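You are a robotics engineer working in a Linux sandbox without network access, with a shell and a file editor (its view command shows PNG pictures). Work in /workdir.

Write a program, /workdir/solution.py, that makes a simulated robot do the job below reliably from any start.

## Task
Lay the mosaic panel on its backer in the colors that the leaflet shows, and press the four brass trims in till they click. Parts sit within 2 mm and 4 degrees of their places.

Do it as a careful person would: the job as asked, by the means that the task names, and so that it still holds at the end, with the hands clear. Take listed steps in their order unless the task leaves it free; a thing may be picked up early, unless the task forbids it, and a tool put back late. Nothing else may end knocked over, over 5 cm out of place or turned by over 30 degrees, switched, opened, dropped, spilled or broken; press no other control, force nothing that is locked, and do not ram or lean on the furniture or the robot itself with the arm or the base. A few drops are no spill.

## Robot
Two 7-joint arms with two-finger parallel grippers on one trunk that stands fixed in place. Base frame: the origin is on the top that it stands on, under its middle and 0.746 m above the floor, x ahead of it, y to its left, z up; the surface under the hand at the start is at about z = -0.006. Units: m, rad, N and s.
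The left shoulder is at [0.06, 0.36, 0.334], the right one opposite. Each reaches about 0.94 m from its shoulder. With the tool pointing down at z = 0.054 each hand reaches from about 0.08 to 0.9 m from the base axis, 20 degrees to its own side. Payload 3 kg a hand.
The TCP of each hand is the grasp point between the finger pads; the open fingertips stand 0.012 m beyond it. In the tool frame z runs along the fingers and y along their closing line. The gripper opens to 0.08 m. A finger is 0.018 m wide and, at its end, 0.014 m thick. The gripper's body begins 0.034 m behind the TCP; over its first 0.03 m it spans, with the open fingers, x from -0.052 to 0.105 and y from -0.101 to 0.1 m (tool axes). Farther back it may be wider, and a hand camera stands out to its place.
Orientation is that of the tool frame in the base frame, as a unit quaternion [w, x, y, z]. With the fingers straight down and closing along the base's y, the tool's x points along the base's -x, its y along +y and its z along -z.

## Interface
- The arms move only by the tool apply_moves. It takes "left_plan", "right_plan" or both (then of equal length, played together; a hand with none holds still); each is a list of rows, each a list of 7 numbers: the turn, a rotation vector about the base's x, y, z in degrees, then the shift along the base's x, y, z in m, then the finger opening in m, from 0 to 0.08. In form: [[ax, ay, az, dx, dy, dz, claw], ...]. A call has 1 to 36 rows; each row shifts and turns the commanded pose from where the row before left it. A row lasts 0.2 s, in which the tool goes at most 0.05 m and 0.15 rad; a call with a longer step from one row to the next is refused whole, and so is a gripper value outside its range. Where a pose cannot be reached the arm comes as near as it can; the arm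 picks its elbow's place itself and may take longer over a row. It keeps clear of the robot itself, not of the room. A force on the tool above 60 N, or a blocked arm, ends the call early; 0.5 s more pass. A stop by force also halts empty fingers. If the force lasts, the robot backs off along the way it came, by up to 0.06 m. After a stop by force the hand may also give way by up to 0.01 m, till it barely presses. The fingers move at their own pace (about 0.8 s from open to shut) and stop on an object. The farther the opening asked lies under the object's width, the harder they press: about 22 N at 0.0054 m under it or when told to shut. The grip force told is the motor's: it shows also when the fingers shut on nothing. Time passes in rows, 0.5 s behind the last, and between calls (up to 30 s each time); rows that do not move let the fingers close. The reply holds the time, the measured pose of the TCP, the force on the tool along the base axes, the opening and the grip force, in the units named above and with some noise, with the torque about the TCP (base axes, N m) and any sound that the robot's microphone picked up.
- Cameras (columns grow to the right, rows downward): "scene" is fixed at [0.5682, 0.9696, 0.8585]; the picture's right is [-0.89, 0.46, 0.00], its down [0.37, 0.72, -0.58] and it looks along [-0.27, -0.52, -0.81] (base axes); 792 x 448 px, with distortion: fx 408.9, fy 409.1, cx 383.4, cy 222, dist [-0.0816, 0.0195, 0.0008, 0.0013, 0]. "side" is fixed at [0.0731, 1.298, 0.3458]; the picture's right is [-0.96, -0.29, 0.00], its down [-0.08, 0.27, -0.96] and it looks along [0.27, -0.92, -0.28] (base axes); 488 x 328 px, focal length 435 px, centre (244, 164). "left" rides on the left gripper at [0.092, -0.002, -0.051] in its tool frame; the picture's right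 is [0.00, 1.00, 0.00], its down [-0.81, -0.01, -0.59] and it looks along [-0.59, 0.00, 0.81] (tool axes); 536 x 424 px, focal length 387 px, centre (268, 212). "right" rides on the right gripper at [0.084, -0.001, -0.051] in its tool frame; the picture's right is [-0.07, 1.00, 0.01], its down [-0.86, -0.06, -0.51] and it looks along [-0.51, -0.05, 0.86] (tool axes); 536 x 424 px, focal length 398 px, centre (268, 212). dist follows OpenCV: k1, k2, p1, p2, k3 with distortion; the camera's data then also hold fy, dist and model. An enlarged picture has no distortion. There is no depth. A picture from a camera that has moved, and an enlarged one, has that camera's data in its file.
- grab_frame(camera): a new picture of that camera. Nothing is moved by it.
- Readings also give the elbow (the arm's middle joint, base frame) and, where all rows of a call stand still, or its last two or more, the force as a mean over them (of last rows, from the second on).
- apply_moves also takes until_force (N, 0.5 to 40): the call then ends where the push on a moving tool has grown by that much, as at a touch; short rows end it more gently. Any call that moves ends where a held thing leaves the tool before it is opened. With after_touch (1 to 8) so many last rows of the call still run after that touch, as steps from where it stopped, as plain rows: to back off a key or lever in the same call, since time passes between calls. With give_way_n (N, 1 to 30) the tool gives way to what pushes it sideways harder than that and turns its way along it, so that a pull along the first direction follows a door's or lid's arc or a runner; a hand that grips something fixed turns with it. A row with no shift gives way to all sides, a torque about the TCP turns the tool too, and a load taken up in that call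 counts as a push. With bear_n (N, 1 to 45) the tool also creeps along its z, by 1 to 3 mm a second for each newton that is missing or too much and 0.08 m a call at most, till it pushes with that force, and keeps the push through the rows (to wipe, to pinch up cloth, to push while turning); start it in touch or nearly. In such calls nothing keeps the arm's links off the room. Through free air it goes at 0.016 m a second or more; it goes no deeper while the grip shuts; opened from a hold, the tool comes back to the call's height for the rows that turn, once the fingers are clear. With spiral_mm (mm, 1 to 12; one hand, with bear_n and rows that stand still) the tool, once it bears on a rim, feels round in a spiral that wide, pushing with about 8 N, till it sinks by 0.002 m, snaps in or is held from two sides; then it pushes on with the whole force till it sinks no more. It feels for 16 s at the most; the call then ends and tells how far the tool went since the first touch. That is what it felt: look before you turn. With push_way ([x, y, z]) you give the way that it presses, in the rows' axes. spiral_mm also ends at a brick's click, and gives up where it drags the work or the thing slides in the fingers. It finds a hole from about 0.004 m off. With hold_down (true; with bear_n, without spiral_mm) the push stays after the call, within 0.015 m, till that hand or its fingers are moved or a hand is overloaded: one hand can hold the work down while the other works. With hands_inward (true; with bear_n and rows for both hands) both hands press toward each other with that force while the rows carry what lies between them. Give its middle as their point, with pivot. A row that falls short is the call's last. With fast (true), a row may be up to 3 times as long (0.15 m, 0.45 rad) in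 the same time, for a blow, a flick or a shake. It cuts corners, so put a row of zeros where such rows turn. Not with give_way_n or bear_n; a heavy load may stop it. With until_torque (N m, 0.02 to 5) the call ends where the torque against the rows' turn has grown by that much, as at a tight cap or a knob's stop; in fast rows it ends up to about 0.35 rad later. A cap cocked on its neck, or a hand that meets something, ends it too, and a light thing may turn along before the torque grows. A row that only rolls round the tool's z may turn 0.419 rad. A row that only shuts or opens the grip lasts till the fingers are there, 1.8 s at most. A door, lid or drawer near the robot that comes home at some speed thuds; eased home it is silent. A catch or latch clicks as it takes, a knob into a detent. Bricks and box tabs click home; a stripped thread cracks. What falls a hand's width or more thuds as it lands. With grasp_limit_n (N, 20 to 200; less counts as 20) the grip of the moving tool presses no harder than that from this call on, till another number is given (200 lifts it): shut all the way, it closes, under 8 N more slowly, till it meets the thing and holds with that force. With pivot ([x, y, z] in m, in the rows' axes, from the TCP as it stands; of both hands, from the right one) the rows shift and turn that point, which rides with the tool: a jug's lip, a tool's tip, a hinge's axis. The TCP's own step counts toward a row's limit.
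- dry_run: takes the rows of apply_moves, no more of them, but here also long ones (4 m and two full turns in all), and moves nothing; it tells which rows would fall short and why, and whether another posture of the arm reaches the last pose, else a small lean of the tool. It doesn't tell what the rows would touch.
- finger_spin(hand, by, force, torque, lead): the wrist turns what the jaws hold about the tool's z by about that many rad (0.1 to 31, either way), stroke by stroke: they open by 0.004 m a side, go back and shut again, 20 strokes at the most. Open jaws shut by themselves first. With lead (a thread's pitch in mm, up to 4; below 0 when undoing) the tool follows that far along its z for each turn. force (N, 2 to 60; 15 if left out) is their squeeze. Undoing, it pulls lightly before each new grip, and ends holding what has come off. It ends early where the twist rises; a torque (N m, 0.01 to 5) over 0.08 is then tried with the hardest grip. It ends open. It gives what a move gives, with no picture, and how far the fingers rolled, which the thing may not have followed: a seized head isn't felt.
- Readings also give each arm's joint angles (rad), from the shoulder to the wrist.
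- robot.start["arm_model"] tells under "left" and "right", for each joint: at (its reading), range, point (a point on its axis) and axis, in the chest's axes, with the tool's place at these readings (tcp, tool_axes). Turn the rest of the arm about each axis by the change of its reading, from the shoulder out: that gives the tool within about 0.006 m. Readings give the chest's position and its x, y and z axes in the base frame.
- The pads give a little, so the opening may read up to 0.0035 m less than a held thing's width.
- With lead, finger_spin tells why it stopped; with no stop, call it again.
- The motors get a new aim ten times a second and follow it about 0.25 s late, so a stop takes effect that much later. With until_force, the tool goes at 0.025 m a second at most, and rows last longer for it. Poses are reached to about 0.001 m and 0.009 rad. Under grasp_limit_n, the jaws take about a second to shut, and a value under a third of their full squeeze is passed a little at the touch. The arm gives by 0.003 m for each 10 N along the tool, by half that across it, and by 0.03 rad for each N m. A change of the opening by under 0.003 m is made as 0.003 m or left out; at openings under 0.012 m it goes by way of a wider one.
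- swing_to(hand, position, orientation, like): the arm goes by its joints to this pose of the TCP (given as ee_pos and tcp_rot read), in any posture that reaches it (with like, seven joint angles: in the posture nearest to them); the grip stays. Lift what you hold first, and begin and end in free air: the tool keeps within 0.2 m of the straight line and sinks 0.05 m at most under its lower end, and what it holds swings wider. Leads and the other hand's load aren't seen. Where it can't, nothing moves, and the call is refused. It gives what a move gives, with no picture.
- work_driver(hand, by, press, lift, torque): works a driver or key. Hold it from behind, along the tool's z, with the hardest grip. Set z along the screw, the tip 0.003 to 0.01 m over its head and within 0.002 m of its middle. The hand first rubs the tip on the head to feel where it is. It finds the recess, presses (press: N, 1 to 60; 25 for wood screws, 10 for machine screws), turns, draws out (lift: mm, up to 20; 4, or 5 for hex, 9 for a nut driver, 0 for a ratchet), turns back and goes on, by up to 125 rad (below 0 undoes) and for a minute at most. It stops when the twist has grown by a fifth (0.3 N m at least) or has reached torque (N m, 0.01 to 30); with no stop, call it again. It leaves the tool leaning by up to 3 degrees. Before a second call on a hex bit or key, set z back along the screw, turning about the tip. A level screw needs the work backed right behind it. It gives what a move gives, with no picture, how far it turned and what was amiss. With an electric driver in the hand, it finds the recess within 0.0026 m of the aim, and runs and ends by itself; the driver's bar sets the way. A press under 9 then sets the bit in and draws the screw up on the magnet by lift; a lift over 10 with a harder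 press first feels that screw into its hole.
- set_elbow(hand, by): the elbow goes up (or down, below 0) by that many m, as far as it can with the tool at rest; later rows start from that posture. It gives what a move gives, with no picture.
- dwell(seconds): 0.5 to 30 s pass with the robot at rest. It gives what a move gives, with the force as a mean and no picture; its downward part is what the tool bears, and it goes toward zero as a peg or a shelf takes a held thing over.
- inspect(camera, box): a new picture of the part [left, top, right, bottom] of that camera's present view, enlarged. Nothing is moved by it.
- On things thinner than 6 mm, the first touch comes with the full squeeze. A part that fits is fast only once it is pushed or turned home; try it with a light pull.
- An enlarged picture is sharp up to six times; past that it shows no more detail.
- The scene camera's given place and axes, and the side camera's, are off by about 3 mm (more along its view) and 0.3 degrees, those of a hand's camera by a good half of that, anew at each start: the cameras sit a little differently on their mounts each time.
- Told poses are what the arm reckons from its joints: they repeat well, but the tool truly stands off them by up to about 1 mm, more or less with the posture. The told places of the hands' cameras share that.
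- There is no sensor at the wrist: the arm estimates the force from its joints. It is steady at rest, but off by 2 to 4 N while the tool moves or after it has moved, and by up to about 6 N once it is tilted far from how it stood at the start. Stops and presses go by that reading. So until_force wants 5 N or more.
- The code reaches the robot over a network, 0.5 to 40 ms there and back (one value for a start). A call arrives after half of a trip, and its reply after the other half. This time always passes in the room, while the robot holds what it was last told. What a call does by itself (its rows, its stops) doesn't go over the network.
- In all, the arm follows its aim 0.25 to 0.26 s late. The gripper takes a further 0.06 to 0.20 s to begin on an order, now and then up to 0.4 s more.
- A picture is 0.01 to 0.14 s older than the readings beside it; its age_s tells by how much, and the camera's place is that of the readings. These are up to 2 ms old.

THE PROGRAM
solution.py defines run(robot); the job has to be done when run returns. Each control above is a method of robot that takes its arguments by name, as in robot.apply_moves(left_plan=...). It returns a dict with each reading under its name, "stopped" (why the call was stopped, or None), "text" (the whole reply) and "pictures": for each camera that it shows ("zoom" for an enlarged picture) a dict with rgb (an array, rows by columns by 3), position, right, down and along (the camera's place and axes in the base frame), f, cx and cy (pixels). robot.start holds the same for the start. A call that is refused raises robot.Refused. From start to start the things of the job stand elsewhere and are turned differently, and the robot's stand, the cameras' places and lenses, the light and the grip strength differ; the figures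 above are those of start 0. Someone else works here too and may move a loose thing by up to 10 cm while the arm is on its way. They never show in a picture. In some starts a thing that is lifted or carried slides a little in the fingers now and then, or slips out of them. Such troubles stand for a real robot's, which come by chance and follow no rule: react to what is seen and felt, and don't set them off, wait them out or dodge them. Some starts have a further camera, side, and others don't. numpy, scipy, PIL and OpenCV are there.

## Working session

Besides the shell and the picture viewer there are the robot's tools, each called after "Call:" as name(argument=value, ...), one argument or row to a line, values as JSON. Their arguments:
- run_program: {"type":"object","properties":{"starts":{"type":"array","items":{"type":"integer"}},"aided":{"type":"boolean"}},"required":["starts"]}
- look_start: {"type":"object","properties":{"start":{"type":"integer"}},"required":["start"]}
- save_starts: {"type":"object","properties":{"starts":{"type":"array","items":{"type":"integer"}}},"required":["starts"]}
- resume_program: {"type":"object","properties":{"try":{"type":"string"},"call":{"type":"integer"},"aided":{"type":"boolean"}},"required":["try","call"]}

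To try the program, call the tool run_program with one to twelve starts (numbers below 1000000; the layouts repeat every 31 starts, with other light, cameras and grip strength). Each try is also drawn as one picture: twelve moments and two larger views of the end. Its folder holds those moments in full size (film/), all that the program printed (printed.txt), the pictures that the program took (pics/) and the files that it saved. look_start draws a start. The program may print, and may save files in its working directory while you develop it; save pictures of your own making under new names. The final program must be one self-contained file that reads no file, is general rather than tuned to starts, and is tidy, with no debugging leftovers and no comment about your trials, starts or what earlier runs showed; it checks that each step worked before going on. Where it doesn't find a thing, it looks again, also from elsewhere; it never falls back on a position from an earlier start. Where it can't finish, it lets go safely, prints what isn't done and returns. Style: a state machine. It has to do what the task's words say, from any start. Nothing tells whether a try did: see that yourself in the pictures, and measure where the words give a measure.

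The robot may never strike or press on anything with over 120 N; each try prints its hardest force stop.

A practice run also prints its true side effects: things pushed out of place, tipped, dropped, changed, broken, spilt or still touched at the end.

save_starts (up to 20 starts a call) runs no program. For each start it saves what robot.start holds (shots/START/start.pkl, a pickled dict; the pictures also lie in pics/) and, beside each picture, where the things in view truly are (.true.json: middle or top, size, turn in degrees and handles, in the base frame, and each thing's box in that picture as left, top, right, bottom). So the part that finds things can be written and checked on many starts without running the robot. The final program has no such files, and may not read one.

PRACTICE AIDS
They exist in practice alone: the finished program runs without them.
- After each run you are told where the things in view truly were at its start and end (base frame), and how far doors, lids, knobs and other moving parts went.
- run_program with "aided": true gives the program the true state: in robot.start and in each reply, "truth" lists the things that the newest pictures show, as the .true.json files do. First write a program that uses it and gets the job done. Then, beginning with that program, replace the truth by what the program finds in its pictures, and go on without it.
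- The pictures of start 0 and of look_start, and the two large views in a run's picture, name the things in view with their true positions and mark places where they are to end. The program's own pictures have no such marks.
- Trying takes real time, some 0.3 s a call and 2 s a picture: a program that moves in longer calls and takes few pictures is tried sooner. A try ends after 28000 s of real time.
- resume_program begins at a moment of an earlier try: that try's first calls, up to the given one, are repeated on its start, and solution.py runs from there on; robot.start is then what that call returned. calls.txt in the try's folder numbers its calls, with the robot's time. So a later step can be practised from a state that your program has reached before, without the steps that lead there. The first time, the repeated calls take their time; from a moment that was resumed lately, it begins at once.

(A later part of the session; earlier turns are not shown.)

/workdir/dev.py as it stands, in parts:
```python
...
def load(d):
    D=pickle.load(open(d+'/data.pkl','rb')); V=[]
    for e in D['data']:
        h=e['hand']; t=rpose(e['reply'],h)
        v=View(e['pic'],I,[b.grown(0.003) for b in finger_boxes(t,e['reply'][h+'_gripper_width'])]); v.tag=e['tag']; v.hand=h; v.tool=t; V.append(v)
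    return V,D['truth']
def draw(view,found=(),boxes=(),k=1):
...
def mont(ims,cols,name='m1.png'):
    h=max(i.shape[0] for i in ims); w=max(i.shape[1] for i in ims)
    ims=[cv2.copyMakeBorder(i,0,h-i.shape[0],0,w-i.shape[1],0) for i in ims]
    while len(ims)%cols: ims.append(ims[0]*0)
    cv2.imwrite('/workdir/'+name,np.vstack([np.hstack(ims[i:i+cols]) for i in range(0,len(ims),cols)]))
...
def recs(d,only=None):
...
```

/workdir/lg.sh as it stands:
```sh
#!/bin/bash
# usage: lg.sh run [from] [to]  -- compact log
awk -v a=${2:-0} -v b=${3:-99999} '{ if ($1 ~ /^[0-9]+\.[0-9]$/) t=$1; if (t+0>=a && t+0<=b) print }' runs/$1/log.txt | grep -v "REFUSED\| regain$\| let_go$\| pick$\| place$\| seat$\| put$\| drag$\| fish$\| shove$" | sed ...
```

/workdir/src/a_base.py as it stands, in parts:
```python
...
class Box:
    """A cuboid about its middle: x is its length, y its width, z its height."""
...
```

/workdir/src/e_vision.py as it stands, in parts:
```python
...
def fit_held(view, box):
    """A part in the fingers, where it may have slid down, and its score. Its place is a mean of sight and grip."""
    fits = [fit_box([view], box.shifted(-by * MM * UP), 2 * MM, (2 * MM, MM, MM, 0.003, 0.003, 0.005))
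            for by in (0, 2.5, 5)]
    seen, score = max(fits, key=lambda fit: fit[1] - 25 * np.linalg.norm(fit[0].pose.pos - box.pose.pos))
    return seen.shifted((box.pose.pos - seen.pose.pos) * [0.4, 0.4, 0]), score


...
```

Call:
run_program(
  starts=[96,223,232,235,238,241,243,246,250,252],
  aided=true,
)

```text
start 96: the program ran to its end; ended at 1536 s after 1014 calls; force stops 0; side effects: none; picture: runs/048_start96/film.png
truly, at the start (base frame, m): ribbed backer middle [0.405, 0.46, 0.007], turned -95.0 degrees; long white tile middle [0.478, 0.691, 0.004], turned -102.0 degrees; short black tile middle [0.31, 0.257, 0.004], turned -93.0 degrees; medium brown tile middle [0.434, 0.813, 0.004], turned 100.0 degrees; medium green tile middle [0.514, 0.816, 0.004], turned -108.0 degrees; long brown tile middle [0.229, 0.674, 0.004], turned -111.0 degrees; short white tile middle [0.324, 0.789, 0.004], turned 107.0 degrees; short brown tile middle [0.261, 0.265, 0.004], turned -105.0 degrees; medium white tile middle [0.4, 0.244, 0.004], turned 91.0 degrees; long black tile middle [0.384, 0.835, 0.004], turned -94.0 degrees; long green tile middle [0.309, 0.689, 0.004], turned -105.0 degrees; medium black tile middle [0.155, 0.265, 0.004], turned -90.0 degrees; short brown tile middle [0.222, 0.83, 0.004], turned 50.0 degrees; medium brown tile middle [0.417, 0.669, 0.004], turned -99.0 degrees; short green tile middle [0.449, 0.231, 0.004], turned -103.0 degrees; long white tile middle [0.36, 0.708, 0.004], turned -100.0 degrees
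truly, at the end (base frame, m): ribbed backer middle [0.397, 0.47, 0.007], turned -95.0 degrees; long white tile middle [0.334, 0.407, 0.017], turned 85.0 degrees; short black tile middle [0.454, 0.452, 0.017], turned 85.0 degrees; medium brown tile middle [0.346, 0.555, 0.017], turned 85.0 degrees; medium green tile middle [0.432, 0.549, 0.017], turned -95.0 degrees; long brown tile middle [0.425, 0.454, 0.017], turned -95.0 degrees; short white tile middle [0.417, 0.373, 0.017], turned 85.0 degrees; short brown tile middle [0.361, 0.378, 0.017], turned -95.0 degrees; medium white tile middle [0.399, 0.496, 0.017], turned 85.0 degrees; long black tile middle [0.391, 0.402, 0.017], turned -95.0 degrees; long green tile middle [0.374, 0.54, 0.017], turned -94.0 degrees; medium black tile middle [0.366, 0.446, 0.017], turned 85.0 degrees; short brown tile middle [0.405, 0.564, 0.017], turned 85.0 degrees; medium brown tile middle [0.447, 0.384, 0.017], turned -95.0 degrees; short green tile middle [0.341, 0.488, 0.017], turned -94.0 degrees; long white tile middle [0.46, 0.533, 0.017], turned -95.0 degrees
5 937 latch: the brass short trim of step 7 has not clicked; 1114 latch: the brass short trim of step 7 has not clicked; 1536 The mosaic is laid and all four trims have clicked.

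start 223: the program ran to its end; ended at 1407 s after 909 calls; force stops 0; side effects: none; picture: runs/048_start223/film.png
truly, at the start (base frame, m): ribbed backer middle [0.369, -0.094, -0.002], turned -98.0 degrees; long white tile middle [0.354, 0.259, -0.004], turned 78.0 degrees; short black tile middle [0.239, -0.307, -0.004], turned 80.0 degrees; medium brown tile middle [0.365, 0.157, -0.004], turned -103.0 degrees; medium green tile middle [0.251, 0.104, -0.004], turned -78.0 degrees; long brown tile middle [0.31, 0.283, -0.004], turned -94.0 degrees; short white tile middle [0.366, -0.281, -0.004], turned -93.0 degrees; short brown tile middle [0.329, -0.364, -0.004], turned -170.0 degrees; medium white tile middle [0.171, 0.271, -0.004], turned -60.0 degrees; long black tile middle [0.259, 0.221, -0.004], turned -67.0 degrees; long green tile middle [0.403, 0.272, -0.004], turned -85.0 degrees; medium black tile middle [0.45, -0.315, -0.004], turned 92.0 degrees; short brown tile middle [0.162, -0.278, -0.004], turned -88.0 degrees; medium brown tile middle [0.441, 0.161, -0.004], turned -94.0 degrees; short green tile middle [0.319, -0.268, -0.004], turned -88.0 degrees; long white tile middle [0.117, 0.088, -0.004], turned 94.0 degrees
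truly, at the end (base frame, m): ribbed backer middle [0.361, -0.094, -0.002], turned -97.0 degrees; long white tile middle [0.418, -0.04, 0.007], turned 83.0 degrees; short black tile middle [0.409, -0.112, 0.007], turned 83.0 degrees; medium brown tile middle [0.402, -0.171, 0.007], turned -97.0 degrees; medium green tile middle [0.394, -0.026, 0.007], turned -97.0 degrees; long brown tile middle [0.384, -0.109, 0.007], turned -97.0 degrees; short white tile middle [0.376, -0.18, 0.007], turned -97.0 degrees; short brown tile middle [0.371, -0.012, 0.007], turned -97.0 degrees; medium white tile middle [0.363, -0.071, 0.007], turned -97.0 degrees; long black tile middle [0.354, -0.154, 0.007], turned -97.0 degrees; long green tile middle [0.343, -0.032, 0.007], turned -97.0 degrees; medium black tile middle [0.333, -0.114, 0.007], turned 83.0 degrees; short brown tile middle [0.325, -0.174, 0.007], turned 83.0 degrees; medium brown tile middle [0.319, -0.018, 0.007], turned -97.0 degrees; short green tile middle [0.312, -0.077, 0.007], turned -97.0 degrees; long white tile middle [0.303, -0.147, 0.007], turned 83.0 degrees
4 815 drag: the brown short tile is not where it was; 1142 place: the short trim does not go down into its place; 1407 The mosaic is laid and all four trims have clicked.

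start 232: the program ran to its end; ended at 1075 s after 735 calls; force stops 0; side effects: none; picture: runs/048_start232/film.png
truly, at the start (base frame, m): ribbed backer middle [0.376, -0.034, 0.004], turned -91.0 degrees; long white tile middle [0.307, 0.28, 0.001], turned -90.0 degrees; short black tile middle [0.115, 0.078, 0.001], turned -55.0 degrees; medium brown tile middle [0.207, 0.125, 0.001], turned 99.0 degrees; medium green tile middle [0.456, -0.241, 0.001], turned 98.0 degrees; long brown tile middle [0.348, 0.341, 0.001], turned -92.0 degrees; short white tile middle [0.137, 0.255, 0.001], turned 67.0 degrees; short brown tile middle [0.354, -0.252, 0.001], turned -68.0 degrees; medium white tile middle [0.394, -0.225, 0.001], turned 127.0 degrees; long black tile middle [0.432, 0.187, 0.001], turned -91.0 degrees; long green tile middle [0.314, 0.166, 0.001], turned 106.0 degrees; medium black tile middle [0.389, 0.292, 0.001], turned -118.0 degrees; short brown tile middle [0.252, 0.273, 0.001], turned 123.0 degrees; medium brown tile middle [0.368, 0.157, 0.001], turned -88.0 degrees; short green tile middle [0.144, -0.203, 0.001], turned -81.0 degrees; long white tile middle [0.302, -0.239, 0.001], turned -76.0 degrees
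truly, at the end (base frame, m): ribbed backer middle [0.366, -0.039, 0.004], turned -92.0 degrees; long white tile middle [0.311, -0.099, 0.012], turned -93.0 degrees; short black tile middle [0.418, -0.054, 0.012], turned -92.0 degrees; medium brown tile middle [0.316, 0.038, 0.012], turned 87.0 degrees; medium green tile middle [0.395, 0.034, 0.012], turned 88.0 degrees; long brown tile middle [0.392, -0.053, 0.012], turned -92.0 degrees; short white tile middle [0.389, -0.127, 0.012], turned 87.0 degrees; short brown tile middle [0.336, -0.125, 0.012], turned -92.0 degrees; medium white tile middle [0.367, -0.015, 0.012], turned 88.0 degrees; long black tile middle [0.363, -0.102, 0.012], turned -92.0 degrees; long green tile middle [0.342, 0.024, 0.012], turned 88.0 degrees; medium black tile middle [0.339, -0.063, 0.012], turned -92.0 degrees; short brown tile middle [0.369, 0.048, 0.012], turned 88.0 degrees; medium brown tile middle [0.415, -0.117, 0.012], turned -92.0 degrees; short green tile middle [0.313, -0.026, 0.012], turned -92.0 degrees; long white tile middle [0.421, 0.021, 0.012], turned -92.0 degrees
1 1075 The mosaic is laid and all four trims have clicked.

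start 235: the program ran to its end; ended at 1213 s after 825 calls; force stops 1, the hardest at 60 N; side effects: none; picture: runs/048_start235/film.png
truly, at the start (base frame, m): ribbed backer middle [0.385, -0.044, 0.0], turned -96.0 degrees; long white tile middle [0.324, 0.329, -0.003], turned -90.0 degrees; short black tile middle [0.183, 0.185, -0.003], turned -75.0 degrees; medium brown tile middle [0.255, -0.232, -0.003], turned 97.0 degrees; medium green tile middle [0.497, 0.302, -0.003], turned -100.0 degrees; long brown tile middle [0.468, 0.173, -0.003], turned -99.0 degrees; short white tile middle [0.424, -0.311, -0.003], turned -66.0 degrees; short brown tile middle [0.299, -0.231, -0.003], turned -87.0 degrees; medium white tile middle [0.365, 0.367, -0.003], turned 90.0 degrees; long black tile middle [0.407, 0.206, -0.003], turned 52.0 degrees; long green tile middle [0.254, 0.172, -0.003], turned -106.0 degrees; medium black tile middle [0.42, 0.333, -0.003], turned -86.0 degrees; short brown tile middle [0.088, -0.169, -0.003], turned -121.0 degrees; medium brown tile middle [0.189, 0.318, -0.003], turned 97.0 degrees; short green tile middle [0.368, -0.24, -0.003], turned -81.0 degrees; long white tile middle [0.314, 0.197, -0.003], turned -96.0 degrees
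truly, at the end (base frame, m): ribbed backer middle [0.375, -0.048, 0.0], turned -97.0 degrees; long white tile middle [0.31, -0.11, 0.01], turned -97.0 degrees; short black tile middle [0.431, -0.068, 0.01], turned -97.0 degrees; medium brown tile middle [0.422, -0.136, 0.01], turned 83.0 degrees; medium green tile middle [0.414, 0.029, 0.01], turned -97.0 degrees; long brown tile middle [0.403, -0.065, 0.01], turned -97.0 degrees; short white tile middle [0.392, -0.146, 0.01], turned -97.0 degrees; short brown tile middle [0.387, 0.045, 0.01], turned -97.0 degrees; medium white tile middle [0.378, -0.022, 0.01], turned 83.0 degrees; long black tile middle [0.367, -0.116, 0.01], turned 83.0 degrees; long green tile middle [0.355, 0.023, 0.01], turned -97.0 degrees; medium black tile middle [0.344, -0.072, 0.01], turned -97.0 degrees; short brown tile middle [0.335, -0.139, 0.01], turned 83.0 degrees; medium brown tile middle [0.328, 0.039, 0.01], turned 83.0 degrees; short green tile middle [0.32, -0.029, 0.01], turned -97.0 degrees; long white tile middle [0.441, 0.013, 0.01], turned -97.0 degrees
2 204 drag: the hand was stopped by force; 1213 The mosaic is laid and all four trims have clicked.

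start 238: the program ran to its end; ended at 1235 s after 851 calls; force stops 0; side effects: none; picture: runs/048_start238/film.png
truly, at the start (base frame, m): ribbed backer middle [0.344, 0.336, 0.0], turned -91.0 degrees; long white tile middle [0.359, 0.538, -0.003], turned -89.0 degrees; short black tile middle [0.173, 0.125, -0.003], turned -112.0 degrees; medium brown tile middle [0.254, 0.678, -0.003], turned -81.0 degrees; medium green tile middle [0.189, 0.018, -0.003], turned -11.0 degrees; long brown tile middle [0.422, 0.541, -0.003], turned -80.0 degrees; short white tile middle [0.293, 0.73, -0.003], turned 90.0 degrees; short brown tile middle [0.238, 0.131, -0.003], turned -122.0 degrees; medium white tile middle [0.144, 0.685, -0.003], turned -92.0 degrees; long black tile middle [0.338, 0.66, -0.003], turned 88.0 degrees; long green tile middle [0.386, 0.686, -0.003], turned -98.0 degrees; medium black tile middle [0.329, 0.078, -0.003], turned 71.0 degrees; short brown tile middle [0.298, 0.145, -0.003], turned -106.0 degrees; medium brown tile middle [0.263, 0.567, -0.003], turned 94.0 degrees; short green tile middle [0.409, 0.078, -0.003], turned -82.0 degrees; long white tile middle [0.31, 0.544, -0.003], turned -89.0 degrees
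truly, at the end (base frame, m): ribbed backer middle [0.338, 0.336, 0.0], turned -91.0 degrees; long white tile middle [0.393, 0.399, 0.009], turned -91.0 degrees; short black tile middle [0.392, 0.322, 0.009], turned -91.0 degrees; medium brown tile middle [0.39, 0.258, 0.009], turned -91.0 degrees; medium green tile middle [0.366, 0.413, 0.009], turned 89.0 degrees; long brown tile middle [0.364, 0.323, 0.009], turned -91.0 degrees; short white tile middle [0.362, 0.246, 0.009], turned -91.0 degrees; short brown tile middle [0.308, 0.248, 0.009], turned -91.0 degrees; medium white tile middle [0.338, 0.362, 0.009], turned 89.0 degrees; long black tile middle [0.336, 0.272, 0.009], turned -91.0 degrees; long green tile middle [0.312, 0.401, 0.009], turned 89.0 degrees; medium black tile middle [0.31, 0.312, 0.009], turned 89.0 degrees; short brown tile middle [0.34, 0.426, 0.009], turned -91.0 degrees; medium brown tile middle [0.285, 0.415, 0.009], turned -91.0 degrees; short green tile middle [0.285, 0.351, 0.009], turned -91.0 degrees; long white tile middle [0.282, 0.274, 0.009], turned 89.0 degrees
3 533 pick: the brown short tile is not where it was; 1064 pick: the brass long trim is not where it was; 1235 The mosaic is laid and all four trims have clicked.

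start 241: the program ran to its end; ended at 1415 s after 861 calls; force stops 1, the hardest at 60 N; side effects: none; picture: runs/048_start241/film.png
truly, at the start (base frame, m): ribbed backer middle [0.342, -0.122, 0.008], turned -92.0 degrees; long white tile middle [0.272, 0.112, 0.005], turned 93.0 degrees; short black tile middle [0.297, -0.32, 0.005], turned -87.0 degrees; medium brown tile middle [0.283, 0.238, 0.005], turned -94.0 degrees; medium green tile middle [0.423, 0.242, 0.005], turned -83.0 degrees; long brown tile middle [0.373, 0.098, 0.005], turned 99.0 degrees; short white tile middle [0.367, -0.319, 0.005], turned -107.0 degrees; short brown tile middle [0.213, -0.309, 0.005], turned -59.0 degrees; medium white tile middle [0.368, 0.249, 0.005], turned 81.0 degrees; long black tile middle [0.319, 0.095, 0.005], turned 89.0 degrees; long green tile middle [0.187, 0.11, 0.005], turned -79.0 degrees; medium black tile middle [0.422, -0.331, 0.005], turned -90.0 degrees; short brown tile middle [0.083, -0.233, 0.005], turned -120.0 degrees; medium brown tile middle [0.328, 0.252, 0.005], turned -98.0 degrees; short green tile middle [0.083, 0.121, 0.005], turned 109.0 degrees; long white tile middle [0.427, 0.104, 0.005], turned 87.0 degrees
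truly, at the end (base frame, m): ribbed backer middle [0.332, -0.126, 0.008], turned -91.0 degrees; long white tile middle [0.391, -0.059, 0.018], turned 89.0 degrees; short black tile middle [0.389, -0.14, 0.018], turned -91.0 degrees; medium brown tile middle [0.388, -0.208, 0.018], turned -91.0 degrees; medium green tile middle [0.362, -0.045, 0.018], turned -91.0 degrees; long brown tile middle [0.361, -0.14, 0.018], turned 89.0 degrees; short white tile middle [0.359, -0.221, 0.018], turned -91.0 degrees; short brown tile middle [0.334, -0.032, 0.018], turned 89.0 degrees; medium white tile middle [0.333, -0.099, 0.018], turned 89.0 degrees; long black tile middle [0.33, -0.195, 0.018], turned 89.0 degrees; long green tile middle [0.305, -0.058, 0.018], turned -91.0 degrees; medium black tile middle [0.303, -0.152, 0.018], turned -91.0 degrees; short brown tile middle [0.302, -0.22, 0.018], turned -91.0 degrees; medium brown tile middle [0.277, -0.043, 0.018], turned -91.0 degrees; short green tile middle [0.275, -0.112, 0.018], turned -91.0 degrees; long white tile middle [0.274, -0.193, 0.018], turned 89.0 degrees
3 833 drag: the brown short tile is not where it was; 1313 drag: the hand was stopped by force; 1414 The mosaic is laid and all four trims have clicked.

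start 243: the program ran to its end; ended at 1330 s after 903 calls; force stops 0; side effects: none; picture: runs/048_start243/film.png
truly, at the start (base frame, m): ribbed backer middle [0.374, -0.044, 0.006], turned -86.0 degrees; long white tile middle [0.347, 0.186, 0.003], turned -76.0 degrees; short black tile middle [0.475, -0.245, 0.003], turned 104.0 degrees; medium brown tile middle [0.226, 0.346, 0.003], turned -67.0 degrees; medium green tile middle [0.358, -0.269, 0.003], turned -72.0 degrees; long brown tile middle [0.41, 0.191, 0.003], turned 97.0 degrees; short white tile middle [0.09, 0.197, 0.003], turned 76.0 degrees; short brown tile middle [0.303, -0.268, 0.003], turned -74.0 degrees; medium white tile middle [0.432, 0.294, 0.003], turned -101.0 degrees; long black tile middle [0.197, 0.187, 0.003], turned 96.0 degrees; long green tile middle [0.253, 0.173, 0.003], turned -82.0 degrees; medium black tile middle [0.35, 0.294, 0.003], turned -77.0 degrees; short brown tile middle [0.19, -0.262, 0.003], turned -73.0 degrees; medium brown tile middle [0.283, 0.345, 0.003], turned -88.0 degrees; short green tile middle [0.396, -0.232, 0.003], turned -83.0 degrees; long white tile middle [0.296, 0.19, 0.003], turned -77.0 degrees
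truly, at the end (base frame, m): ribbed backer middle [0.346, -0.04, 0.006], turned -86.0 degrees; long white tile middle [0.294, -0.11, 0.016], turned -86.0 degrees; short black tile middle [0.402, -0.05, 0.016], turned 93.0 degrees; medium brown tile middle [0.285, 0.037, 0.016], turned 94.0 degrees; medium green tile middle [0.369, 0.042, 0.016], turned -87.0 degrees; long brown tile middle [0.375, -0.051, 0.016], turned -86.0 degrees; short white tile middle [0.38, -0.13, 0.016], turned -86.0 degrees; short brown tile middle [0.34, 0.053, 0.016], turned -86.0 degrees; medium white tile middle [0.344, -0.014, 0.016], turned -86.0 degrees; long black tile middle [0.35, -0.107, 0.016], turned 94.0 degrees; long green tile middle [0.314, 0.026, 0.016], turned -86.0 degrees; medium black tile middle [0.32, -0.068, 0.016], turned -86.0 degrees; short brown tile middle [0.323, -0.134, 0.016], turned -86.0 degrees; medium brown tile middle [0.407, -0.116, 0.016], turned -86.0 degrees; short green tile middle [0.289, -0.03, 0.016], turned -86.0 degrees; long white tile middle [0.397, 0.031, 0.016], turned -87.0 degrees
4 454 pick: the long tile is not held as it should be; 621 place: stopped (left hand): the held thing left the tool; 1330 The mosaic is laid and all four trims have clicked.

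start 246: the program ran to its end; ended at 1335 s after 846 calls; force stops 1, the hardest at 60 N; side effects: none; picture: runs/048_start246/film.png
truly, at the start (base frame, m): ribbed backer middle [0.37, 0.019, 0.0], turned -91.0 degrees; long white tile middle [0.114, 0.208, -0.003], turned -92.0 degrees; short black tile middle [0.38, -0.205, -0.003], turned -107.0 degrees; medium brown tile middle [0.42, 0.357, -0.003], turned -89.0 degrees; medium green tile middle [0.425, -0.192, -0.003], turned 80.0 degrees; long brown tile middle [0.446, 0.249, -0.003], turned -63.0 degrees; short white tile middle [0.271, -0.164, -0.003], turned -86.0 degrees; short brown tile middle [0.095, -0.075, -0.003], turned -132.0 degrees; medium white tile middle [0.277, 0.369, -0.003], turned -95.0 degrees; long black tile middle [0.249, 0.245, -0.003], turned 109.0 degrees; long green tile middle [0.377, 0.229, -0.003], turned 95.0 degrees; medium black tile middle [0.208, 0.357, -0.003], turned -73.0 degrees; short brown tile middle [0.313, -0.208, -0.003], turned -96.0 degrees; medium brown tile middle [0.317, 0.228, -0.003], turned 81.0 degrees; short green tile middle [0.471, 0.406, -0.003], turned 84.0 degrees; long white tile middle [0.339, 0.41, -0.003], turned 97.0 degrees
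truly, at the end (base frame, m): ribbed backer middle [0.36, 0.014, 0.0], turned -87.0 degrees; long white tile middle [0.308, -0.055, 0.009], turned -87.0 degrees; short black tile middle [0.416, 0.005, 0.009], turned -87.0 degrees; medium brown tile middle [0.301, 0.09, 0.009], turned -87.0 degrees; medium green tile middle [0.384, 0.095, 0.009], turned 93.0 degrees; long brown tile middle [0.388, 0.003, 0.009], turned -87.0 degrees; short white tile middle [0.392, -0.075, 0.009], turned -87.0 degrees; short brown tile middle [0.337, -0.079, 0.009], turned -87.0 degrees; medium white tile middle [0.359, 0.04, 0.009], turned -87.0 degrees; long black tile middle [0.363, -0.051, 0.009], turned 93.0 degrees; long green tile middle [0.329, 0.078, 0.009], turned 93.0 degrees; medium black tile middle [0.334, -0.013, 0.009], turned -87.0 degrees; short brown tile middle [0.356, 0.106, 0.009], turned -87.0 degrees; medium brown tile middle [0.419, -0.062, 0.009], turned 93.0 degrees; short green tile middle [0.304, 0.025, 0.009], turned 93.0 degrees; long white tile middle [0.412, 0.083, 0.009], turned 93.0 degrees
1 1335 The mosaic is laid and all four trims have clicked.

start 250: the program ran to its end; ended at 1179 s after 804 calls; force stops 0; side effects: none; picture: runs/048_start250/film.png
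truly, at the start (base frame, m): ribbed backer middle [0.361, 0.415, -0.002], turned -90.0 degrees; long white tile middle [0.277, 0.784, -0.005], turned 96.0 degrees; short black tile middle [0.312, 0.177, -0.005], turned -38.0 degrees; medium brown tile middle [0.37, 0.789, -0.005], turned -82.0 degrees; medium green tile middle [0.42, 0.807, -0.005], turned -89.0 degrees; long brown tile middle [0.147, 0.637, -0.005], turned -92.0 degrees; short white tile middle [0.376, 0.193, -0.005], turned -90.0 degrees; short brown tile middle [0.15, 0.227, -0.005], turned -105.0 degrees; medium white tile middle [0.12, 0.76, -0.005], turned -86.0 degrees; long black tile middle [0.426, 0.644, -0.005], turned -82.0 degrees; long green tile middle [0.224, 0.621, -0.005], turned -119.0 degrees; medium black tile middle [0.324, 0.801, -0.005], turned -84.0 degrees; short brown tile middle [0.264, 0.224, -0.005], turned -78.0 degrees; medium brown tile middle [0.352, 0.659, -0.005], turned 122.0 degrees; short green tile middle [0.417, 0.237, -0.005], turned -93.0 degrees; long white tile middle [0.293, 0.64, -0.005], turned -88.0 degrees
truly, at the end (base frame, m): ribbed backer middle [0.347, 0.419, -0.002], turned -88.0 degrees; long white tile middle [0.295, 0.353, 0.007], turned -88.0 degrees; short black tile middle [0.402, 0.408, 0.007], turned 92.0 degrees; medium brown tile middle [0.291, 0.494, 0.007], turned 92.0 degrees; medium green tile middle [0.372, 0.497, 0.007], turned -88.0 degrees; long brown tile middle [0.374, 0.407, 0.007], turned -88.0 degrees; short white tile middle [0.376, 0.331, 0.007], turned -88.0 degrees; short brown tile middle [0.323, 0.329, 0.007], turned -88.0 degrees; medium white tile middle [0.346, 0.444, 0.007], turned -88.0 degrees;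 long black tile middle [0.349, 0.355, 0.007], turned -89.0 degrees; long green tile middle [0.318, 0.482, 0.007], turned 92.0 degrees; medium black tile middle [0.321, 0.393, 0.007], turned 92.0 degrees; short brown tile middle [0.344, 0.508, 0.007], turned -88.0 degrees; medium brown tile middle [0.403, 0.344, 0.007], turned 92.0 degrees; short green tile middle [0.293, 0.43, 0.007], turned -88.0 degrees; long white tile middle [0.398, 0.485, 0.007], turned -88.0 degrees
1 1179 The mosaic is laid and all four trims have clicked.

start 252: the program ran to its end; ended at 1125 s after 747 calls; force stops 0; side effects: none; picture: runs/048_start252/film.png
truly, at the start (base frame, m): ribbed backer middle [0.372, -0.099, 0.0], turned -92.0 degrees; long white tile middle [0.383, 0.114, -0.003], turned -81.0 degrees; short black tile middle [0.452, 0.117, -0.003], turned -95.0 degrees; medium brown tile middle [0.275, 0.265, -0.003], turned -95.0 degrees; medium green tile middle [0.46, 0.316, -0.003], turned -98.0 degrees; long brown tile middle [0.168, 0.176, -0.003], turned -90.0 degrees; short white tile middle [0.283, -0.303, -0.003], turned -95.0 degrees; short brown tile middle [0.416, -0.289, -0.003], turned -95.0 degrees; medium white tile middle [0.384, 0.299, -0.003], turned -71.0 degrees; long black tile middle [0.228, 0.257, -0.003], turned 74.0 degrees; long green tile middle [0.286, 0.14, -0.003], turned -86.0 degrees; medium black tile middle [0.468, -0.306, -0.003], turned -77.0 degrees; short brown tile middle [0.234, -0.33, -0.003], turned -100.0 degrees; medium brown tile middle [0.232, 0.148, -0.003], turned -86.0 degrees; short green tile middle [0.35, -0.287, -0.003], turned 89.0 degrees; long white tile middle [0.34, 0.136,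 -0.003], turned -80.0 degrees
truly, at the end (base frame, m): ribbed backer middle [0.364, -0.099, 0.0], turned -91.0 degrees; long white tile middle [0.311, -0.16, 0.009], turned -91.0 degrees; short black tile middle [0.416, -0.112, 0.009], turned -91.0 degrees; medium brown tile middle [0.313, -0.023, 0.009], turned -91.0 degrees; medium green tile middle [0.392, -0.025, 0.009], turned -91.0 degrees; long brown tile middle [0.39, -0.111, 0.009], turned -91.0 degrees; short white tile middle [0.388, -0.185, 0.009], turned -91.0 degrees; short brown tile middle [0.366, -0.012, 0.009], turned -91.0 degrees; medium white tile middle [0.365, -0.075, 0.009], turned -91.0 degrees; long black tile middle [0.363, -0.161, 0.009], turned 89.0 degrees; long green tile middle [0.339, -0.037, 0.009], turned -91.0 degrees; medium black tile middle [0.338, -0.122, 0.009], turned -91.0 degrees; short brown tile middle [0.336, -0.185, 0.009], turned -91.0 degrees; medium brown tile middle [0.415, -0.174, 0.009], turned -91.0 degrees; short green tile middle [0.312, -0.086, 0.009], turned 89.0 degrees; long white tile middle [0.417, -0.038, 0.009], turned -91.0 degrees
1 1126 The mosaic is laid and all four trims have clicked.
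```

```bash
cd /workdir && ./lg.sh 048_start96 840 1330 | head -150; echo; ./lg.sh 048_start235 180 230; echo; ./lg.sh 048_start241 1270 1360; grep -n "passed its limit" -B6 -A3 runs/048_start246/log.txt | cut -c1-140
```

```text
 touch 5.2 over table, 8.2 over lowest
 858.6 CHOOSE left pick white long tile of step 6 long tile [0.47 0.73] [-0.159 -0.328] lean 0 cost 3.3 cpu 0.1 
 #73 box 0.95 d [-0.5 -0.1 0. ] [-0. 0. -0.9]
 touch 0.3 over table, 6.3 over lowest
 width -1.1
 #74 box 0.73 d [-0. -0.2 0.2] [ 0. -0. -0.]
 #74 backer 0.92 d [-0.7 -0. -0.3] 0.52 deg
 touch 23.2 over table, 11.0 over lowest
 touch 23.1 over table, 3.9 over lowest
 890.9 CHOOSE right pick brass short trim of step 7 short trim [0.205 0.18 ] [0.158 0.154] lean 0 cost 1.1 cpu 0.1 
 #75 box 0.54 d [ 0. -1. -0.] [ 0. 0. -0.7]
 touch -0.2 over table, 5.8 over lowest
 lifted along 0.000 width 11.5 F [2.1 0.8 1.1] T [-0.25 0.33 -0.2 ]
 width -1.2
 #76 box 0.71 d [-0.7 -0. 0.2] [ 0. -0. 0.]
 #76 backer 0.85 d [ 0.2 -0.5 0.3] -0.08 deg
 touch 27.4 over table, 9.7 over lowest
 926.9 latch
 touch 31.3 over table, 5.2 over lowest
 press 14 1.7 [1.4, 1.4, 8.4]
 press 28 1.7 [-0.8, -4.9, 18.6]
 press 40 1.7 [-2.0, -7.3, 28.3]
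 press 47 1.6 [-1.3, -7.4, 37.8]
 press 52 1.5 [-2.5, -12.1, 46.6]
 press 53 1.5 [-2.7, -12.2, 48.2]
latch: the brass short trim of step 7 has not clicked
 #77 backer 0.85 d [ 1.2 4.4 -0. ] 0.15 deg
 952.8 CHOOSE right fish None short trim [0.362 0.334] [-0.062 -0.174] lean 0 cost 5.4 cpu 6.7 
 lifted along 0.042 width 11.9 F [ 1.3 1.1 -1.8] T [-0.19 0.12 -0.14]
 977.7 hand_over
 997.2 hand_over
 touch 7.0 over table, 10.6 over lowest
 #80 stray brass 139 0.97 ([0.196, 0.23 , 0.008]), 'yaw 175 tilt 0 h 17')
1074.8 CHOOSE right pick brass short trim of step 7 short trim [0.196 0.23 ] [0.167 0.108] lean 0 cost 0.7 cpu 0.1 
 #81 box 0.97 d [ 1.5 0.5 -0. ] [-0. 0. 0.4]
 touch -0.2 over table, 5.8 over lowest
 lifted along 0.000 width 11.5 F [ 1.4 2.1 -0.2] T [-0.19 0.05 -0.18]
 width -1.2
 #82 box 0.73 d [ 0.4 -0.1 0.5] [0. 0. 0.]
 #82 backer 0.90 d [ 0.9 -1.2 0.2] -0.22 deg
 touch 24.7 over table, 7.1 over lowest
1103.9 latch
 touch 29.1 over table, 3.0 over lowest
 press 14 -0.6 [1.2, -0.3, 7.5]
 press 28 -0.6 [-0.9, -7.2, 20.0]
 press 40 -0.6 [-2.7, -9.7, 29.5]
 press 47 -0.5 [-1.0, -10.1, 37.7]
 press 52 -0.5 [-2.4, -11.2, 44.2]
 press 53 -0.6 [-2.4, -10.5, 48.2]
latch: the brass short trim of step 7 has not clicked
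 #83 backer 0.80 d [ 0.8 5.1 -0. ] 0.38 deg
1130.2 CHOOSE right fish None short trim [0.364 0.337] [-0.064 -0.177] lean 0 cost 5.5 cpu 7.9 
 lifted along 0.042 width 11.8 F [0.1 3.3 0.2] T [-0.32 -0.06 -0.12]
1156.6 hand_over
1175.9 hand_over
 touch 4.4 over table, 8.3 over lowest
 #86 stray brass 139 0.96 ([0.191, 0.228, 0.008]), 'yaw 174 tilt 4 h 17')
1250.2 survey
 parts 4 of 4, cpu 5.2
1282.0 CHOOSE left pick brass short trim of step 7 short trim [0.402 0.161] [-0.015 0.441] lean 0 cost 1.0 cpu 0.2 
 #93 box 0.97 d [ 1.9 1.3 -0. ] [-0. -0. -0.1]
 touch 0.2 over table, 6.2 over lowest
 lifted along 0.000 width 11.5 F [-2.3 -1.9 -1.4] T [ 0.28 -0.16 -0.15]
 width -1.2
 #94 box 0.73 d [-0. -0.1 0.1] [ 0. -0. -0.1]
 #94 backer 0.80 d [ 0.3 -2.3 0.2] 0.19 deg
 touch 26.0 over table, 8.4 over lowest
1315.9 latch
 heard snap | stopped stopped in row 5 (left hand): the force on the tool changed by as much
 touch 31.2 over table, 5.1 over lowest
 press 14 0.2 [-3.0, -2.1, 5.5]
1320.9 CHOOSE right pick brass short trim of step 7 short trim [0.192 0.229] [0.175 0.111] lean 0 cost 1.2 cpu 0.1 
 #95 box 0.97 d [ 2.1 -1. -0. ] [-0. 0. 1.]
 touch -0.5 over table, 5.5 over lowest
 lifted along 0.000 width 11.5 F [2.3 1.6 1.4] T [-0.22 0.14 0.04]
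 width -1.2

 187.7 CHOOSE left drag None None [ 0.385 -0.043] [-0.037 0.004] lean 0 cost 0.4 cpu 4.5 
 #23 backer 0.93 d [-0.1 -0.5 0. ] 0.01 deg
 touch 13.4 over table, 4.4 over lowest
 heard None | stopped stopped in row 2 (left hand): the force on the tool passed its limit a
drag: the hand was stopped by force
 #24 backer 0.92 d [ 0.2 -0.1 0. ] 0.01 deg
 211.6 CHOOSE left drag None None [ 0.385 -0.044] [-0.037 0.004] lean 0 cost 0.4 cpu 4.5 
 #25 backer 0.92 d [0. 0. 0.] -0.00 deg
 touch 12.5 over table, 3.5 over lowest
 #26 backer 0.94 d [ 5. -2.3 0. ] 0.12 deg

 #80 box 0.73 d [0. 0. 0.6] [-0. -0. -0.]
 #80 backer 0.80 d [-1.4 -0.2 0.5] -0.05 deg
 touch 25.5 over table, 7.7 over lowest
1294.6 latch
 touch 30.4 over table, 4.3 over lowest
 press 14 0.6 [-1.6, 2.9, 10.6]
 heard snap | stopped None
 press 28 -0.5 [-3.2, 8.0, 22.1]
1301.1 CHOOSE left drag None None [ 0.329 -0.123] [-0.027 0.001] lean 0 cost -0.2 cpu 0.6 
 #81 backer 0.76 d [ 0.7 -1.3 0. ] -0.04 deg
 touch 22.7 over table, 13.8 over lowest
 heard None | stopped stopped in row 8 (left hand): the force on the tool passed its limit a
drag: the hand was stopped by force
 #82 backer 0.75 d [-3.6 -0.3 0. ] 0.21 deg
1320.1 CHOOSE left drag None None [ 0.326 -0.124] [-0.017 0. ] lean 0 cost -0.4 cpu 0.6 
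 #83 backer 0.75 d [-0.2 0.3 -0. ] -0.00 deg
 touch 22.5 over table, 13.6 over lowest
 #84 backer 0.75 d [ 6.6 -0.6 -0. ] -0.03 deg
1336.3 CHOOSE left pick brass long trim of step 8 long trim [ 0.17 -0.113] [ 0.225 -0.014] lean 0 cost 0.5 cpu 0.1 
 #85 box 0.84 d [ 0. -0.1 0. ] [-0. 0. 0.3]
 touch -0.6 over table, 5.4 over lowest
 lifted along 0.000 width 11.8 F [ 0.3 -1.3 -1.5] T [0.1 0.11 0.06]
 width -0.9
 #86 box 0.73 d [0. 0. 0.5] [-0. -0. -0.]
 #86 backer 0.88 d [-0.2 0.1 -0.6] -0.07 deg
 touch 26.0 over table, 8.0 over lowest
136-    touch 22.2 over table, 10.2 over lowest
137- 635.2 seat
138-    touch 22.1 over table, 3.5 over lowest
139- 640.4 CHOOSE left pick green long tile of step 5 long tile [0.377 0.229] [-0.076 -0.15 ] lean 0 cost 0.5 cpu 0.2 
140- 640.4 pick
141-    #48 box 0.95 d [-0.3  0.2  0. ] [ 0.  -0.   0.1]
142:    heard None | stopped stopped in row 19 (left hand): the force on the tool passed its limit 
143-    touch -0.1 over table, 5.9 over lowest
144-    width -1.3
145- 656.0 place
```

```bash
cd /workdir && python endm.py 048 && cat endm.py
```

```text
import sys,glob,cv2,numpy as np
ims=[]
for d in sorted(glob.glob(f'runs/{sys.argv[1]}_*'),key=lambda d:int(d.split('start')[1])):
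    f=sorted(glob.glob(d+'/pics/*.png')+glob.glob(d+'/pics/*.jpg'),key=lambda f:int(f.split('/')[-1].split('_')[0]))[-2]
    im=cv2.resize(cv2.imread(f)[:340,50:490],None,fx=.8,fy=.8,interpolation=cv2.INTER_AREA); cv2.putText(im,d.split('start')[1],(5,22),0,.8,(0,255,255),2); ims.append(im)
c=4
while len(ims)%c: ims.append(ims[0]*0)
cv2.imwrite('m1.png',np.vstack([np.hstack(ims[i:i+c]) for i in range(0,len(ims),c)]))
```

```bash
cd /workdir && ./lg.sh 048_start96 1320 1540 | head -80; grep -v "^ \|^[0-9]" runs/048_start96/log.txt; cat dev.py | head -60
```

```text
1320.9 CHOOSE right pick brass short trim of step 7 short trim [0.192 0.229] [0.175 0.111] lean 0 cost 1.2 cpu 0.1 
 #95 box 0.97 d [ 2.1 -1. -0. ] [-0. 0. 1.]
 touch -0.5 over table, 5.5 over lowest
 lifted along 0.000 width 11.5 F [2.3 1.6 1.4] T [-0.22 0.14 0.04]
 width -1.2
 #96 box 0.73 d [0.3 0.1 0.2] [-0. 0. 0.]
 #96 backer 0.80 d [-0.4 -0.9 0.2] -0.45 deg
 touch 25.5 over table, 7.4 over lowest
1355.9 latch
 touch 30.2 over table, 4.1 over lowest
 press 14 0.5 [0.8, -0.8, 9.3]
 heard snap | stopped None
 press 28 -0.4 [1.9, -3.2, 16.1]
1362.3 CHOOSE left pick brass long trim of step 8 long trim [0.151 0.71 ] [ 0.146 -0.234] lean 0 cost 3.6 cpu 0.2 
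 #97 box 0.97 d [ 0.6 0.8 -0. ] [0. 0. 0.2]
 touch 0.0 over table, 6.0 over lowest
 lifted along 0.000 width 11.8 F [-1.9 0.8 -0.2] T [-0.06 -0.11 -0.19]
 width -0.9
 #98 box 0.71 d [-0. -0. 0.3] [0. 0. 0.]
 #98 backer 0.83 d [ 0.4 1.9 -0. ] -0.17 deg
 heard snap | stopped stopped in row 12 (left hand): the force on the tool changed by as muc
 touch 24.6 over table, 6.9 over lowest
1406.5 latch
 touch 29.6 over table, 3.5 over lowest
 press 14 -0.1 [-2.5, -1.8, 13.3]
1411.6 CHOOSE left drag None None [0.377 0.471] [-0.027 0.002] lean 0 cost 1.2 cpu 0.5 
 #99 backer 0.83 d [-0.2 0.6 0. ] 0.11 deg
 touch 17.1 over table, 8.2 over lowest
 #100 backer 0.88 d [ 6.5 0.5 -0. ] -0.04 deg
1434.2 CHOOSE left pick None long trim [0.193 0.456] [-0.003 0.034] lean 0 cost 3.9 cpu 0.8 
 #101 box 0.97 d [ 1.6 0.8 -0. ] [ 0. 0. -0.9]
 touch -0.1 over table, 5.9 over lowest
 lifted along 0.062 width 12.5 F [ 1.6 -2.1 -2.3] T [ 0.45 -0.29 0.56]
 width -0.2
 touch 1.9 over table, 8.6 over lowest
1459.5 CHOOSE left pick brass long trim of step 8 long trim [0.19 0.49] [ 0.246 -0.024] lean 0 cost 3.3 cpu 0.1 
 #102 box 0.97 d [ 1.6 0.1 -0. ] [-0. 0. -0.1]
 touch 0.2 over table, 6.2 over lowest
 lifted along 0.000 width 11.8 F [-2.2 -1.2 0.1] T [ 0.27 -0.22 0.03]
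 width -0.9
 #103 box 0.73 d [-0. -0.2 0.2] [ 0. -0. 0.]
 #103 backer 0.86 d [ 0. 0.1 -0.2] -0.08 deg
 touch 26.7 over table, 8.1 over lowest
1494.0 latch
 heard snap | stopped stopped in row 5 (left hand): the force on the tool changed by as much
 touch 30.2 over table, 4.1 over lowest
 press 14 0.2 [-3.7, -0.7, 9.8]
1499.0 CHOOSE left drag None None [0.357 0.474] [ 0.045 -0.004] lean 0 cost -0.1 cpu 0.1 
 #104 backer 0.83 d [ 0.4 -0.5 -0. ] 0.09 deg
 touch 23.2 over table, 14.3 over lowest
 #105 backer 0.87 d [-3.8 0.4 -0. ] 0.33 deg
1518.4 inspect
 #106 backer 0.87 d [-0.2 0.2 -0. ] -0.00 deg
1532.2 finish
The mosaic is laid and all four trims have clicked.
pick: the short tile is not held as it should be
pick: the black medium tile is not where it was
latch: the brass short trim of step 7 has not clicked
latch: the brass short trim of step 7 has not clicked
The mosaic is laid and all four trims have clicked.
import glob,pickle,sys,time
exec(''.join(open(f).read() for f in sorted(glob.glob('/workdir/src/*.py'))))
np.set_printoptions(precision=4,suppress=True,linewidth=200)
I=Pose(np.zeros(3),np.eye(3))
_nm=Planner.next_move
def _next(self,slots):
    for l in (0,5*MM,10*MM):
        self.room.leeway=l; self.known={}
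        if m:=_nm(self,slots): return m
    self.room.leeway=0; raise Setback('no room')
Planner.next_move=_next
def rpose(r,h):
    w,x,y,z=r[h+'_tcp_rot']; return Pose(np.array(r[h+'_ee_pos']),Rotation.from_quat([x,y,z,w]).as_matrix())
def load(d):
    D=pickle.load(open(d+'/data.pkl','rb')); V=[]
    for e in D['data']:
        h=e['hand']; t=rpose(e['reply'],h)
        v=View(e['pic'],I,[b.grown(0.003) for b in finger_boxes(t,e['reply'][h+'_gripper_width'])]); v.tag=e['tag']; v.hand=h; v.tool=t; V.append(v)
    return V,D['truth']
def draw(view,found=(),boxes=(),k=1):
    im=cv2.resize(view.rgb[:,:,::-1].astype(np.uint8),None,fx=k,fy=k,interpolation=cv2.INTER_CUBIC)
    for s in found:
        if s.view is view:
            for p,w in zip(s.pixels,s.weights): cv2.circle(im,tuple(np.round((p*k-.5)*16).astype(int).tolist()),20,(0,int(255*w),int(255*(1-w))),-1,cv2.LINE_AA,4)
    for b in boxes:
        c=view.project(b.corners())*k-.5
        if np.abs(c).max()>5000: continue
        for i,j in itertools.combinations(range(8),2):
            if np.count_nonzero(CORNERS[i]+CORNERS[j])==2: cv2.line(im,tuple(np.round(c[i]*16).astype(int).tolist()),tuple(np.round(c[j]*16).astype(int).tolist()),(255,0,255),1,cv2.LINE_AA,4)
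    return im
def mont(ims,cols,name='m1.png'):
    h=max(i.shape[0] for i in ims); w=max(i.shape[1] for i in ims)
    ims=[cv2.copyMakeBorder(i,0,h-i.shape[0],0,w-i.shape[1],0) for i in ims]
    while len(ims)%cols: ims.append(ims[0]*0)
    cv2.imwrite('/workdir/'+name,np.vstack([np.hstack(ims[i:i+cols]) for i in range(0,len(ims),cols)]))
RUNS=sorted(glob.glob('/workdir/runs/00[78]*'))
K={'s':'short tile','m':'medium tile','l':'long tile'}; C={'wh':'white','bl':'black','br':'brown','gr':'green'}
_w='lwh sbl mbr mgr lbr swh sbr mwh lbl lgr mbl sbr mbr sgr lwh'.split()
ROWS0=[[(K[w[0]],C[w[1:]]) for w in _w[3*i:3*i+3]] for i in range(5)]
def loadcal(d):
    V,T=load(d); C=pickle.load(open('/workdir/cal.pkl','rb'))
    for v in V:
        if (d,v.hand) in C: v.pose=v.told*Pose(*C[d,v.hand][:2])
    c=C[d,'left']
    return V,T,Backer(Pose(*c[2:4]),c[4])
class Stub:
    def __init__(s,i): s.start=pickle.load(open(f'/workdir/shots/{i}/start.pkl','rb'))
def arms(i,foot=0.5):
    room=Room(); room.foot_x[:]=foot; r=Stub(i); A=[Arm(r,h,room) for h in HANDS]; A[0].other,A[1].other=A[1],A[0]; return A
def rawrec(d): return pickle.load(open(f'/workdir/runs/{d}/rec.pkl','rb'))
bx=lambda b: b and Box(Pose(b[0],b[1]),b[2])
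def recs(d,only=None):
    R=rawrec(d) if isinstance(d,str) else d; V=[]
    bx=lambda b: b and Box(Pose(b[0],b[1]),b[2])
    for n in only or range(len(R)):
        e=R[n]
        r=e['told'][1]
        v=View(dict(rgb=cv2.imdecode(e['rgb'],1),position=e['told'][0],right=r[:,0],down=r[:,1],along=r[:,2],f=e['f'],cx=e['c'][0],cy=e['c'][1]),I,[bx(b) for b in e['blockers']])
        v.pose=Pose(*e['pose']); v.n=n; v.state=e['state']; v.hand=e['hand']; v.tool=Pose(*e['tool']); v.load=bx(e['load']); v.t=e['t']; v.part=bx(e['part'])
        v.backer=e['backer'] and Backer(Pose(*e['backer'][:2]),e['backer'][2]); v.slots=make_slots(ROWS0); v.truth=e['truth']; v.mat_tint=e['mat_tint']
```

View /workdir/m1.png

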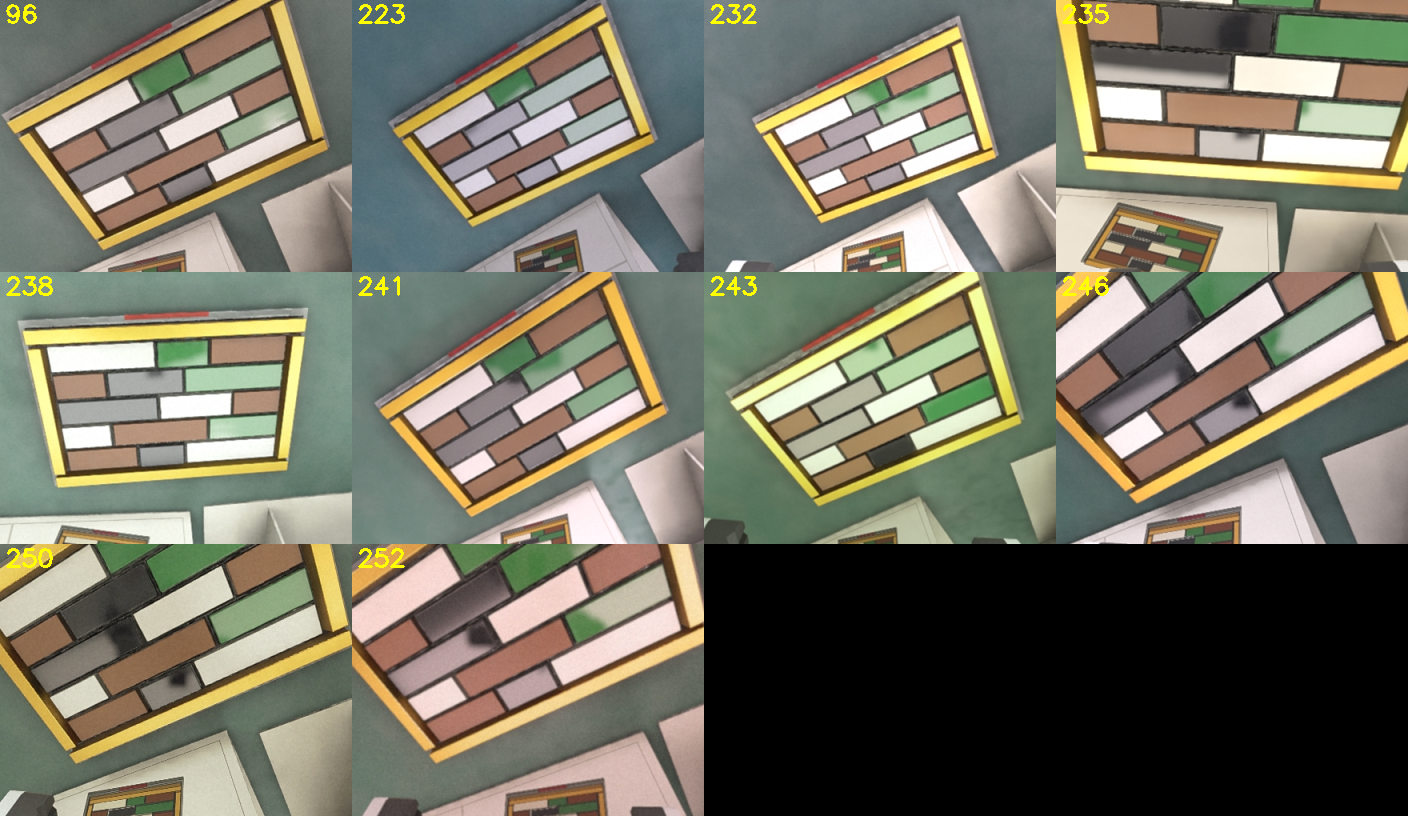

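```bash
cd /workdir && sed -n 60,100p dev.py; cat > t100.py <<'E'
from dev import *
V=recs('048_start96',[75,76,77,96])
ims=[]
for v in V:
    boxes=[]
    if v.state=='pick': boxes=[v.part]
    if v.state=='place':
        held,s=fit_held(v,Box(v.tool*v.load.pose,v.load.size)); boxes=[held]
    ims.append(draw(v,boxes=boxes,k=1.5))
mont(ims,2)
E
python t100.py; grep -n "def fit_held" -A32 src/*.py
```

```text
        v.backer=e['backer'] and Backer(Pose(*e['backer'][:2]),e['backer'][2]); v.slots=make_slots(ROWS0); v.truth=e['truth']; v.mat_tint=e['mat_tint']
        for s,f in zip(v.slots,e['filled']): s.filled=f
        v.slot=None if e['slot'] is None else v.slots[e['slot']]
        V.append(v)
    return V
src/e_vision.py:270:def fit_held(view, box):
src/e_vision.py-271-    """A part in the fingers, where it may have slid down, and its score. Its place is a mean of sight and grip."""
src/e_vision.py-272-    fits = [fit_box([view], box.shifted(-by * MM * UP), 2 * MM, (2 * MM, MM, MM, 0.003, 0.003, 0.005))
src/e_vision.py-273-            for by in (0, 2.5, 5)]
src/e_vision.py-274-    seen, score = max(fits, key=lambda fit: fit[1] - 25 * np.linalg.norm(fit[0].pose.pos - box.pose.pos))
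src/e_vision.py-275-    return seen.shifted((box.pose.pos - seen.pose.pos) * [0.4, 0.4, 0]), score
src/e_vision.py-276-
src/e_vision.py-277-
src/e_vision.py-278-def rectangles(view, middle, radius, sizes, step, contrast, least):
src/e_vision.py-279-    """Rectangles of the given sizes whose outlines show in the level plane through middle.
src/e_vision.py-280-
src/e_vision.py-281-    Returns (score, key of the size, pose), the best first.
src/e_vision.py-282-    """
src/e_vision.py-283-    points = grid(Pose(middle, np.eye(3)), radius, radius, step)
src/e_vision.py-284-    blur = 0.4 * step * view.focal / np.linalg.norm(view.pose.pos - middle)
src/e_vision.py-285-    plan = pick_pixels(cv2.GaussianBlur(view.tones, (0, 0), blur), view.project(points))
src/e_vision.py-286-    seen = view.sees(points).astype(np.float32)
src/e_vision.py-287-    covered = np.float32(sum(plate.grown((2 * step, 2 * step, 0)).contains(points) for plate in ARM_PLATES))
src/e_vision.py-288-    size, centre = len(plan), len(plan) // 2
src/e_vision.py-289-    best = {key: np.zeros((2, size, size), np.float32) for key in sizes}
src/e_vision.py-290-    for degrees in np.arange(0, 180, 2.5):
src/e_vision.py-291-        warp = cv2.getRotationMatrix2D((centre, centre), degrees, 1)
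src/e_vision.py-292-        image = cv2.warpAffine(plan, warp, (size, size))
src/e_vision.py-293-        valid = cv2.erode(cv2.warpAffine(seen, warp, (size, size)), np.ones((5, 5))) > 0.99
src/e_vision.py-294-        steps = [cv2.blur(cv2.Sobel(image, -1, dx, 1 - dx, ksize=1), (5 - 4 * dx, 1 + 4 * dx)) for dx in (1, 0)]
src/e_vision.py-295-        steps = [np.sqrt(cv2.transform(s * s, np.ones((1, 3)))) for s in steps]
src/e_vision.py-296-        ends, sides = (np.clip(a - 0.5 * b, 0, None) ** 2 * valid for a, b in (steps, steps[::-1]))
src/e_vision.py-297-        doubtful = cv2.warpAffine(covered, warp, (size, size)) / 2
src/e_vision.py-298-        ends, sides = (np.maximum(edge / (edge + contrast ** 2), doubtful) for edge in (ends, sides))
src/e_vision.py-299-        for key, (length, width, _) in sizes.items():
src/e_vision.py-300-            long, wide = round(length / step), round(width / step)
src/e_vision.py-301-            end = cv2.blur(ends, (1, int(0.8 * wide) | 1))
src/e_vision.py-302-            side = cv2.blur(sides, (int(0.9 * long) | 1, 1))
```

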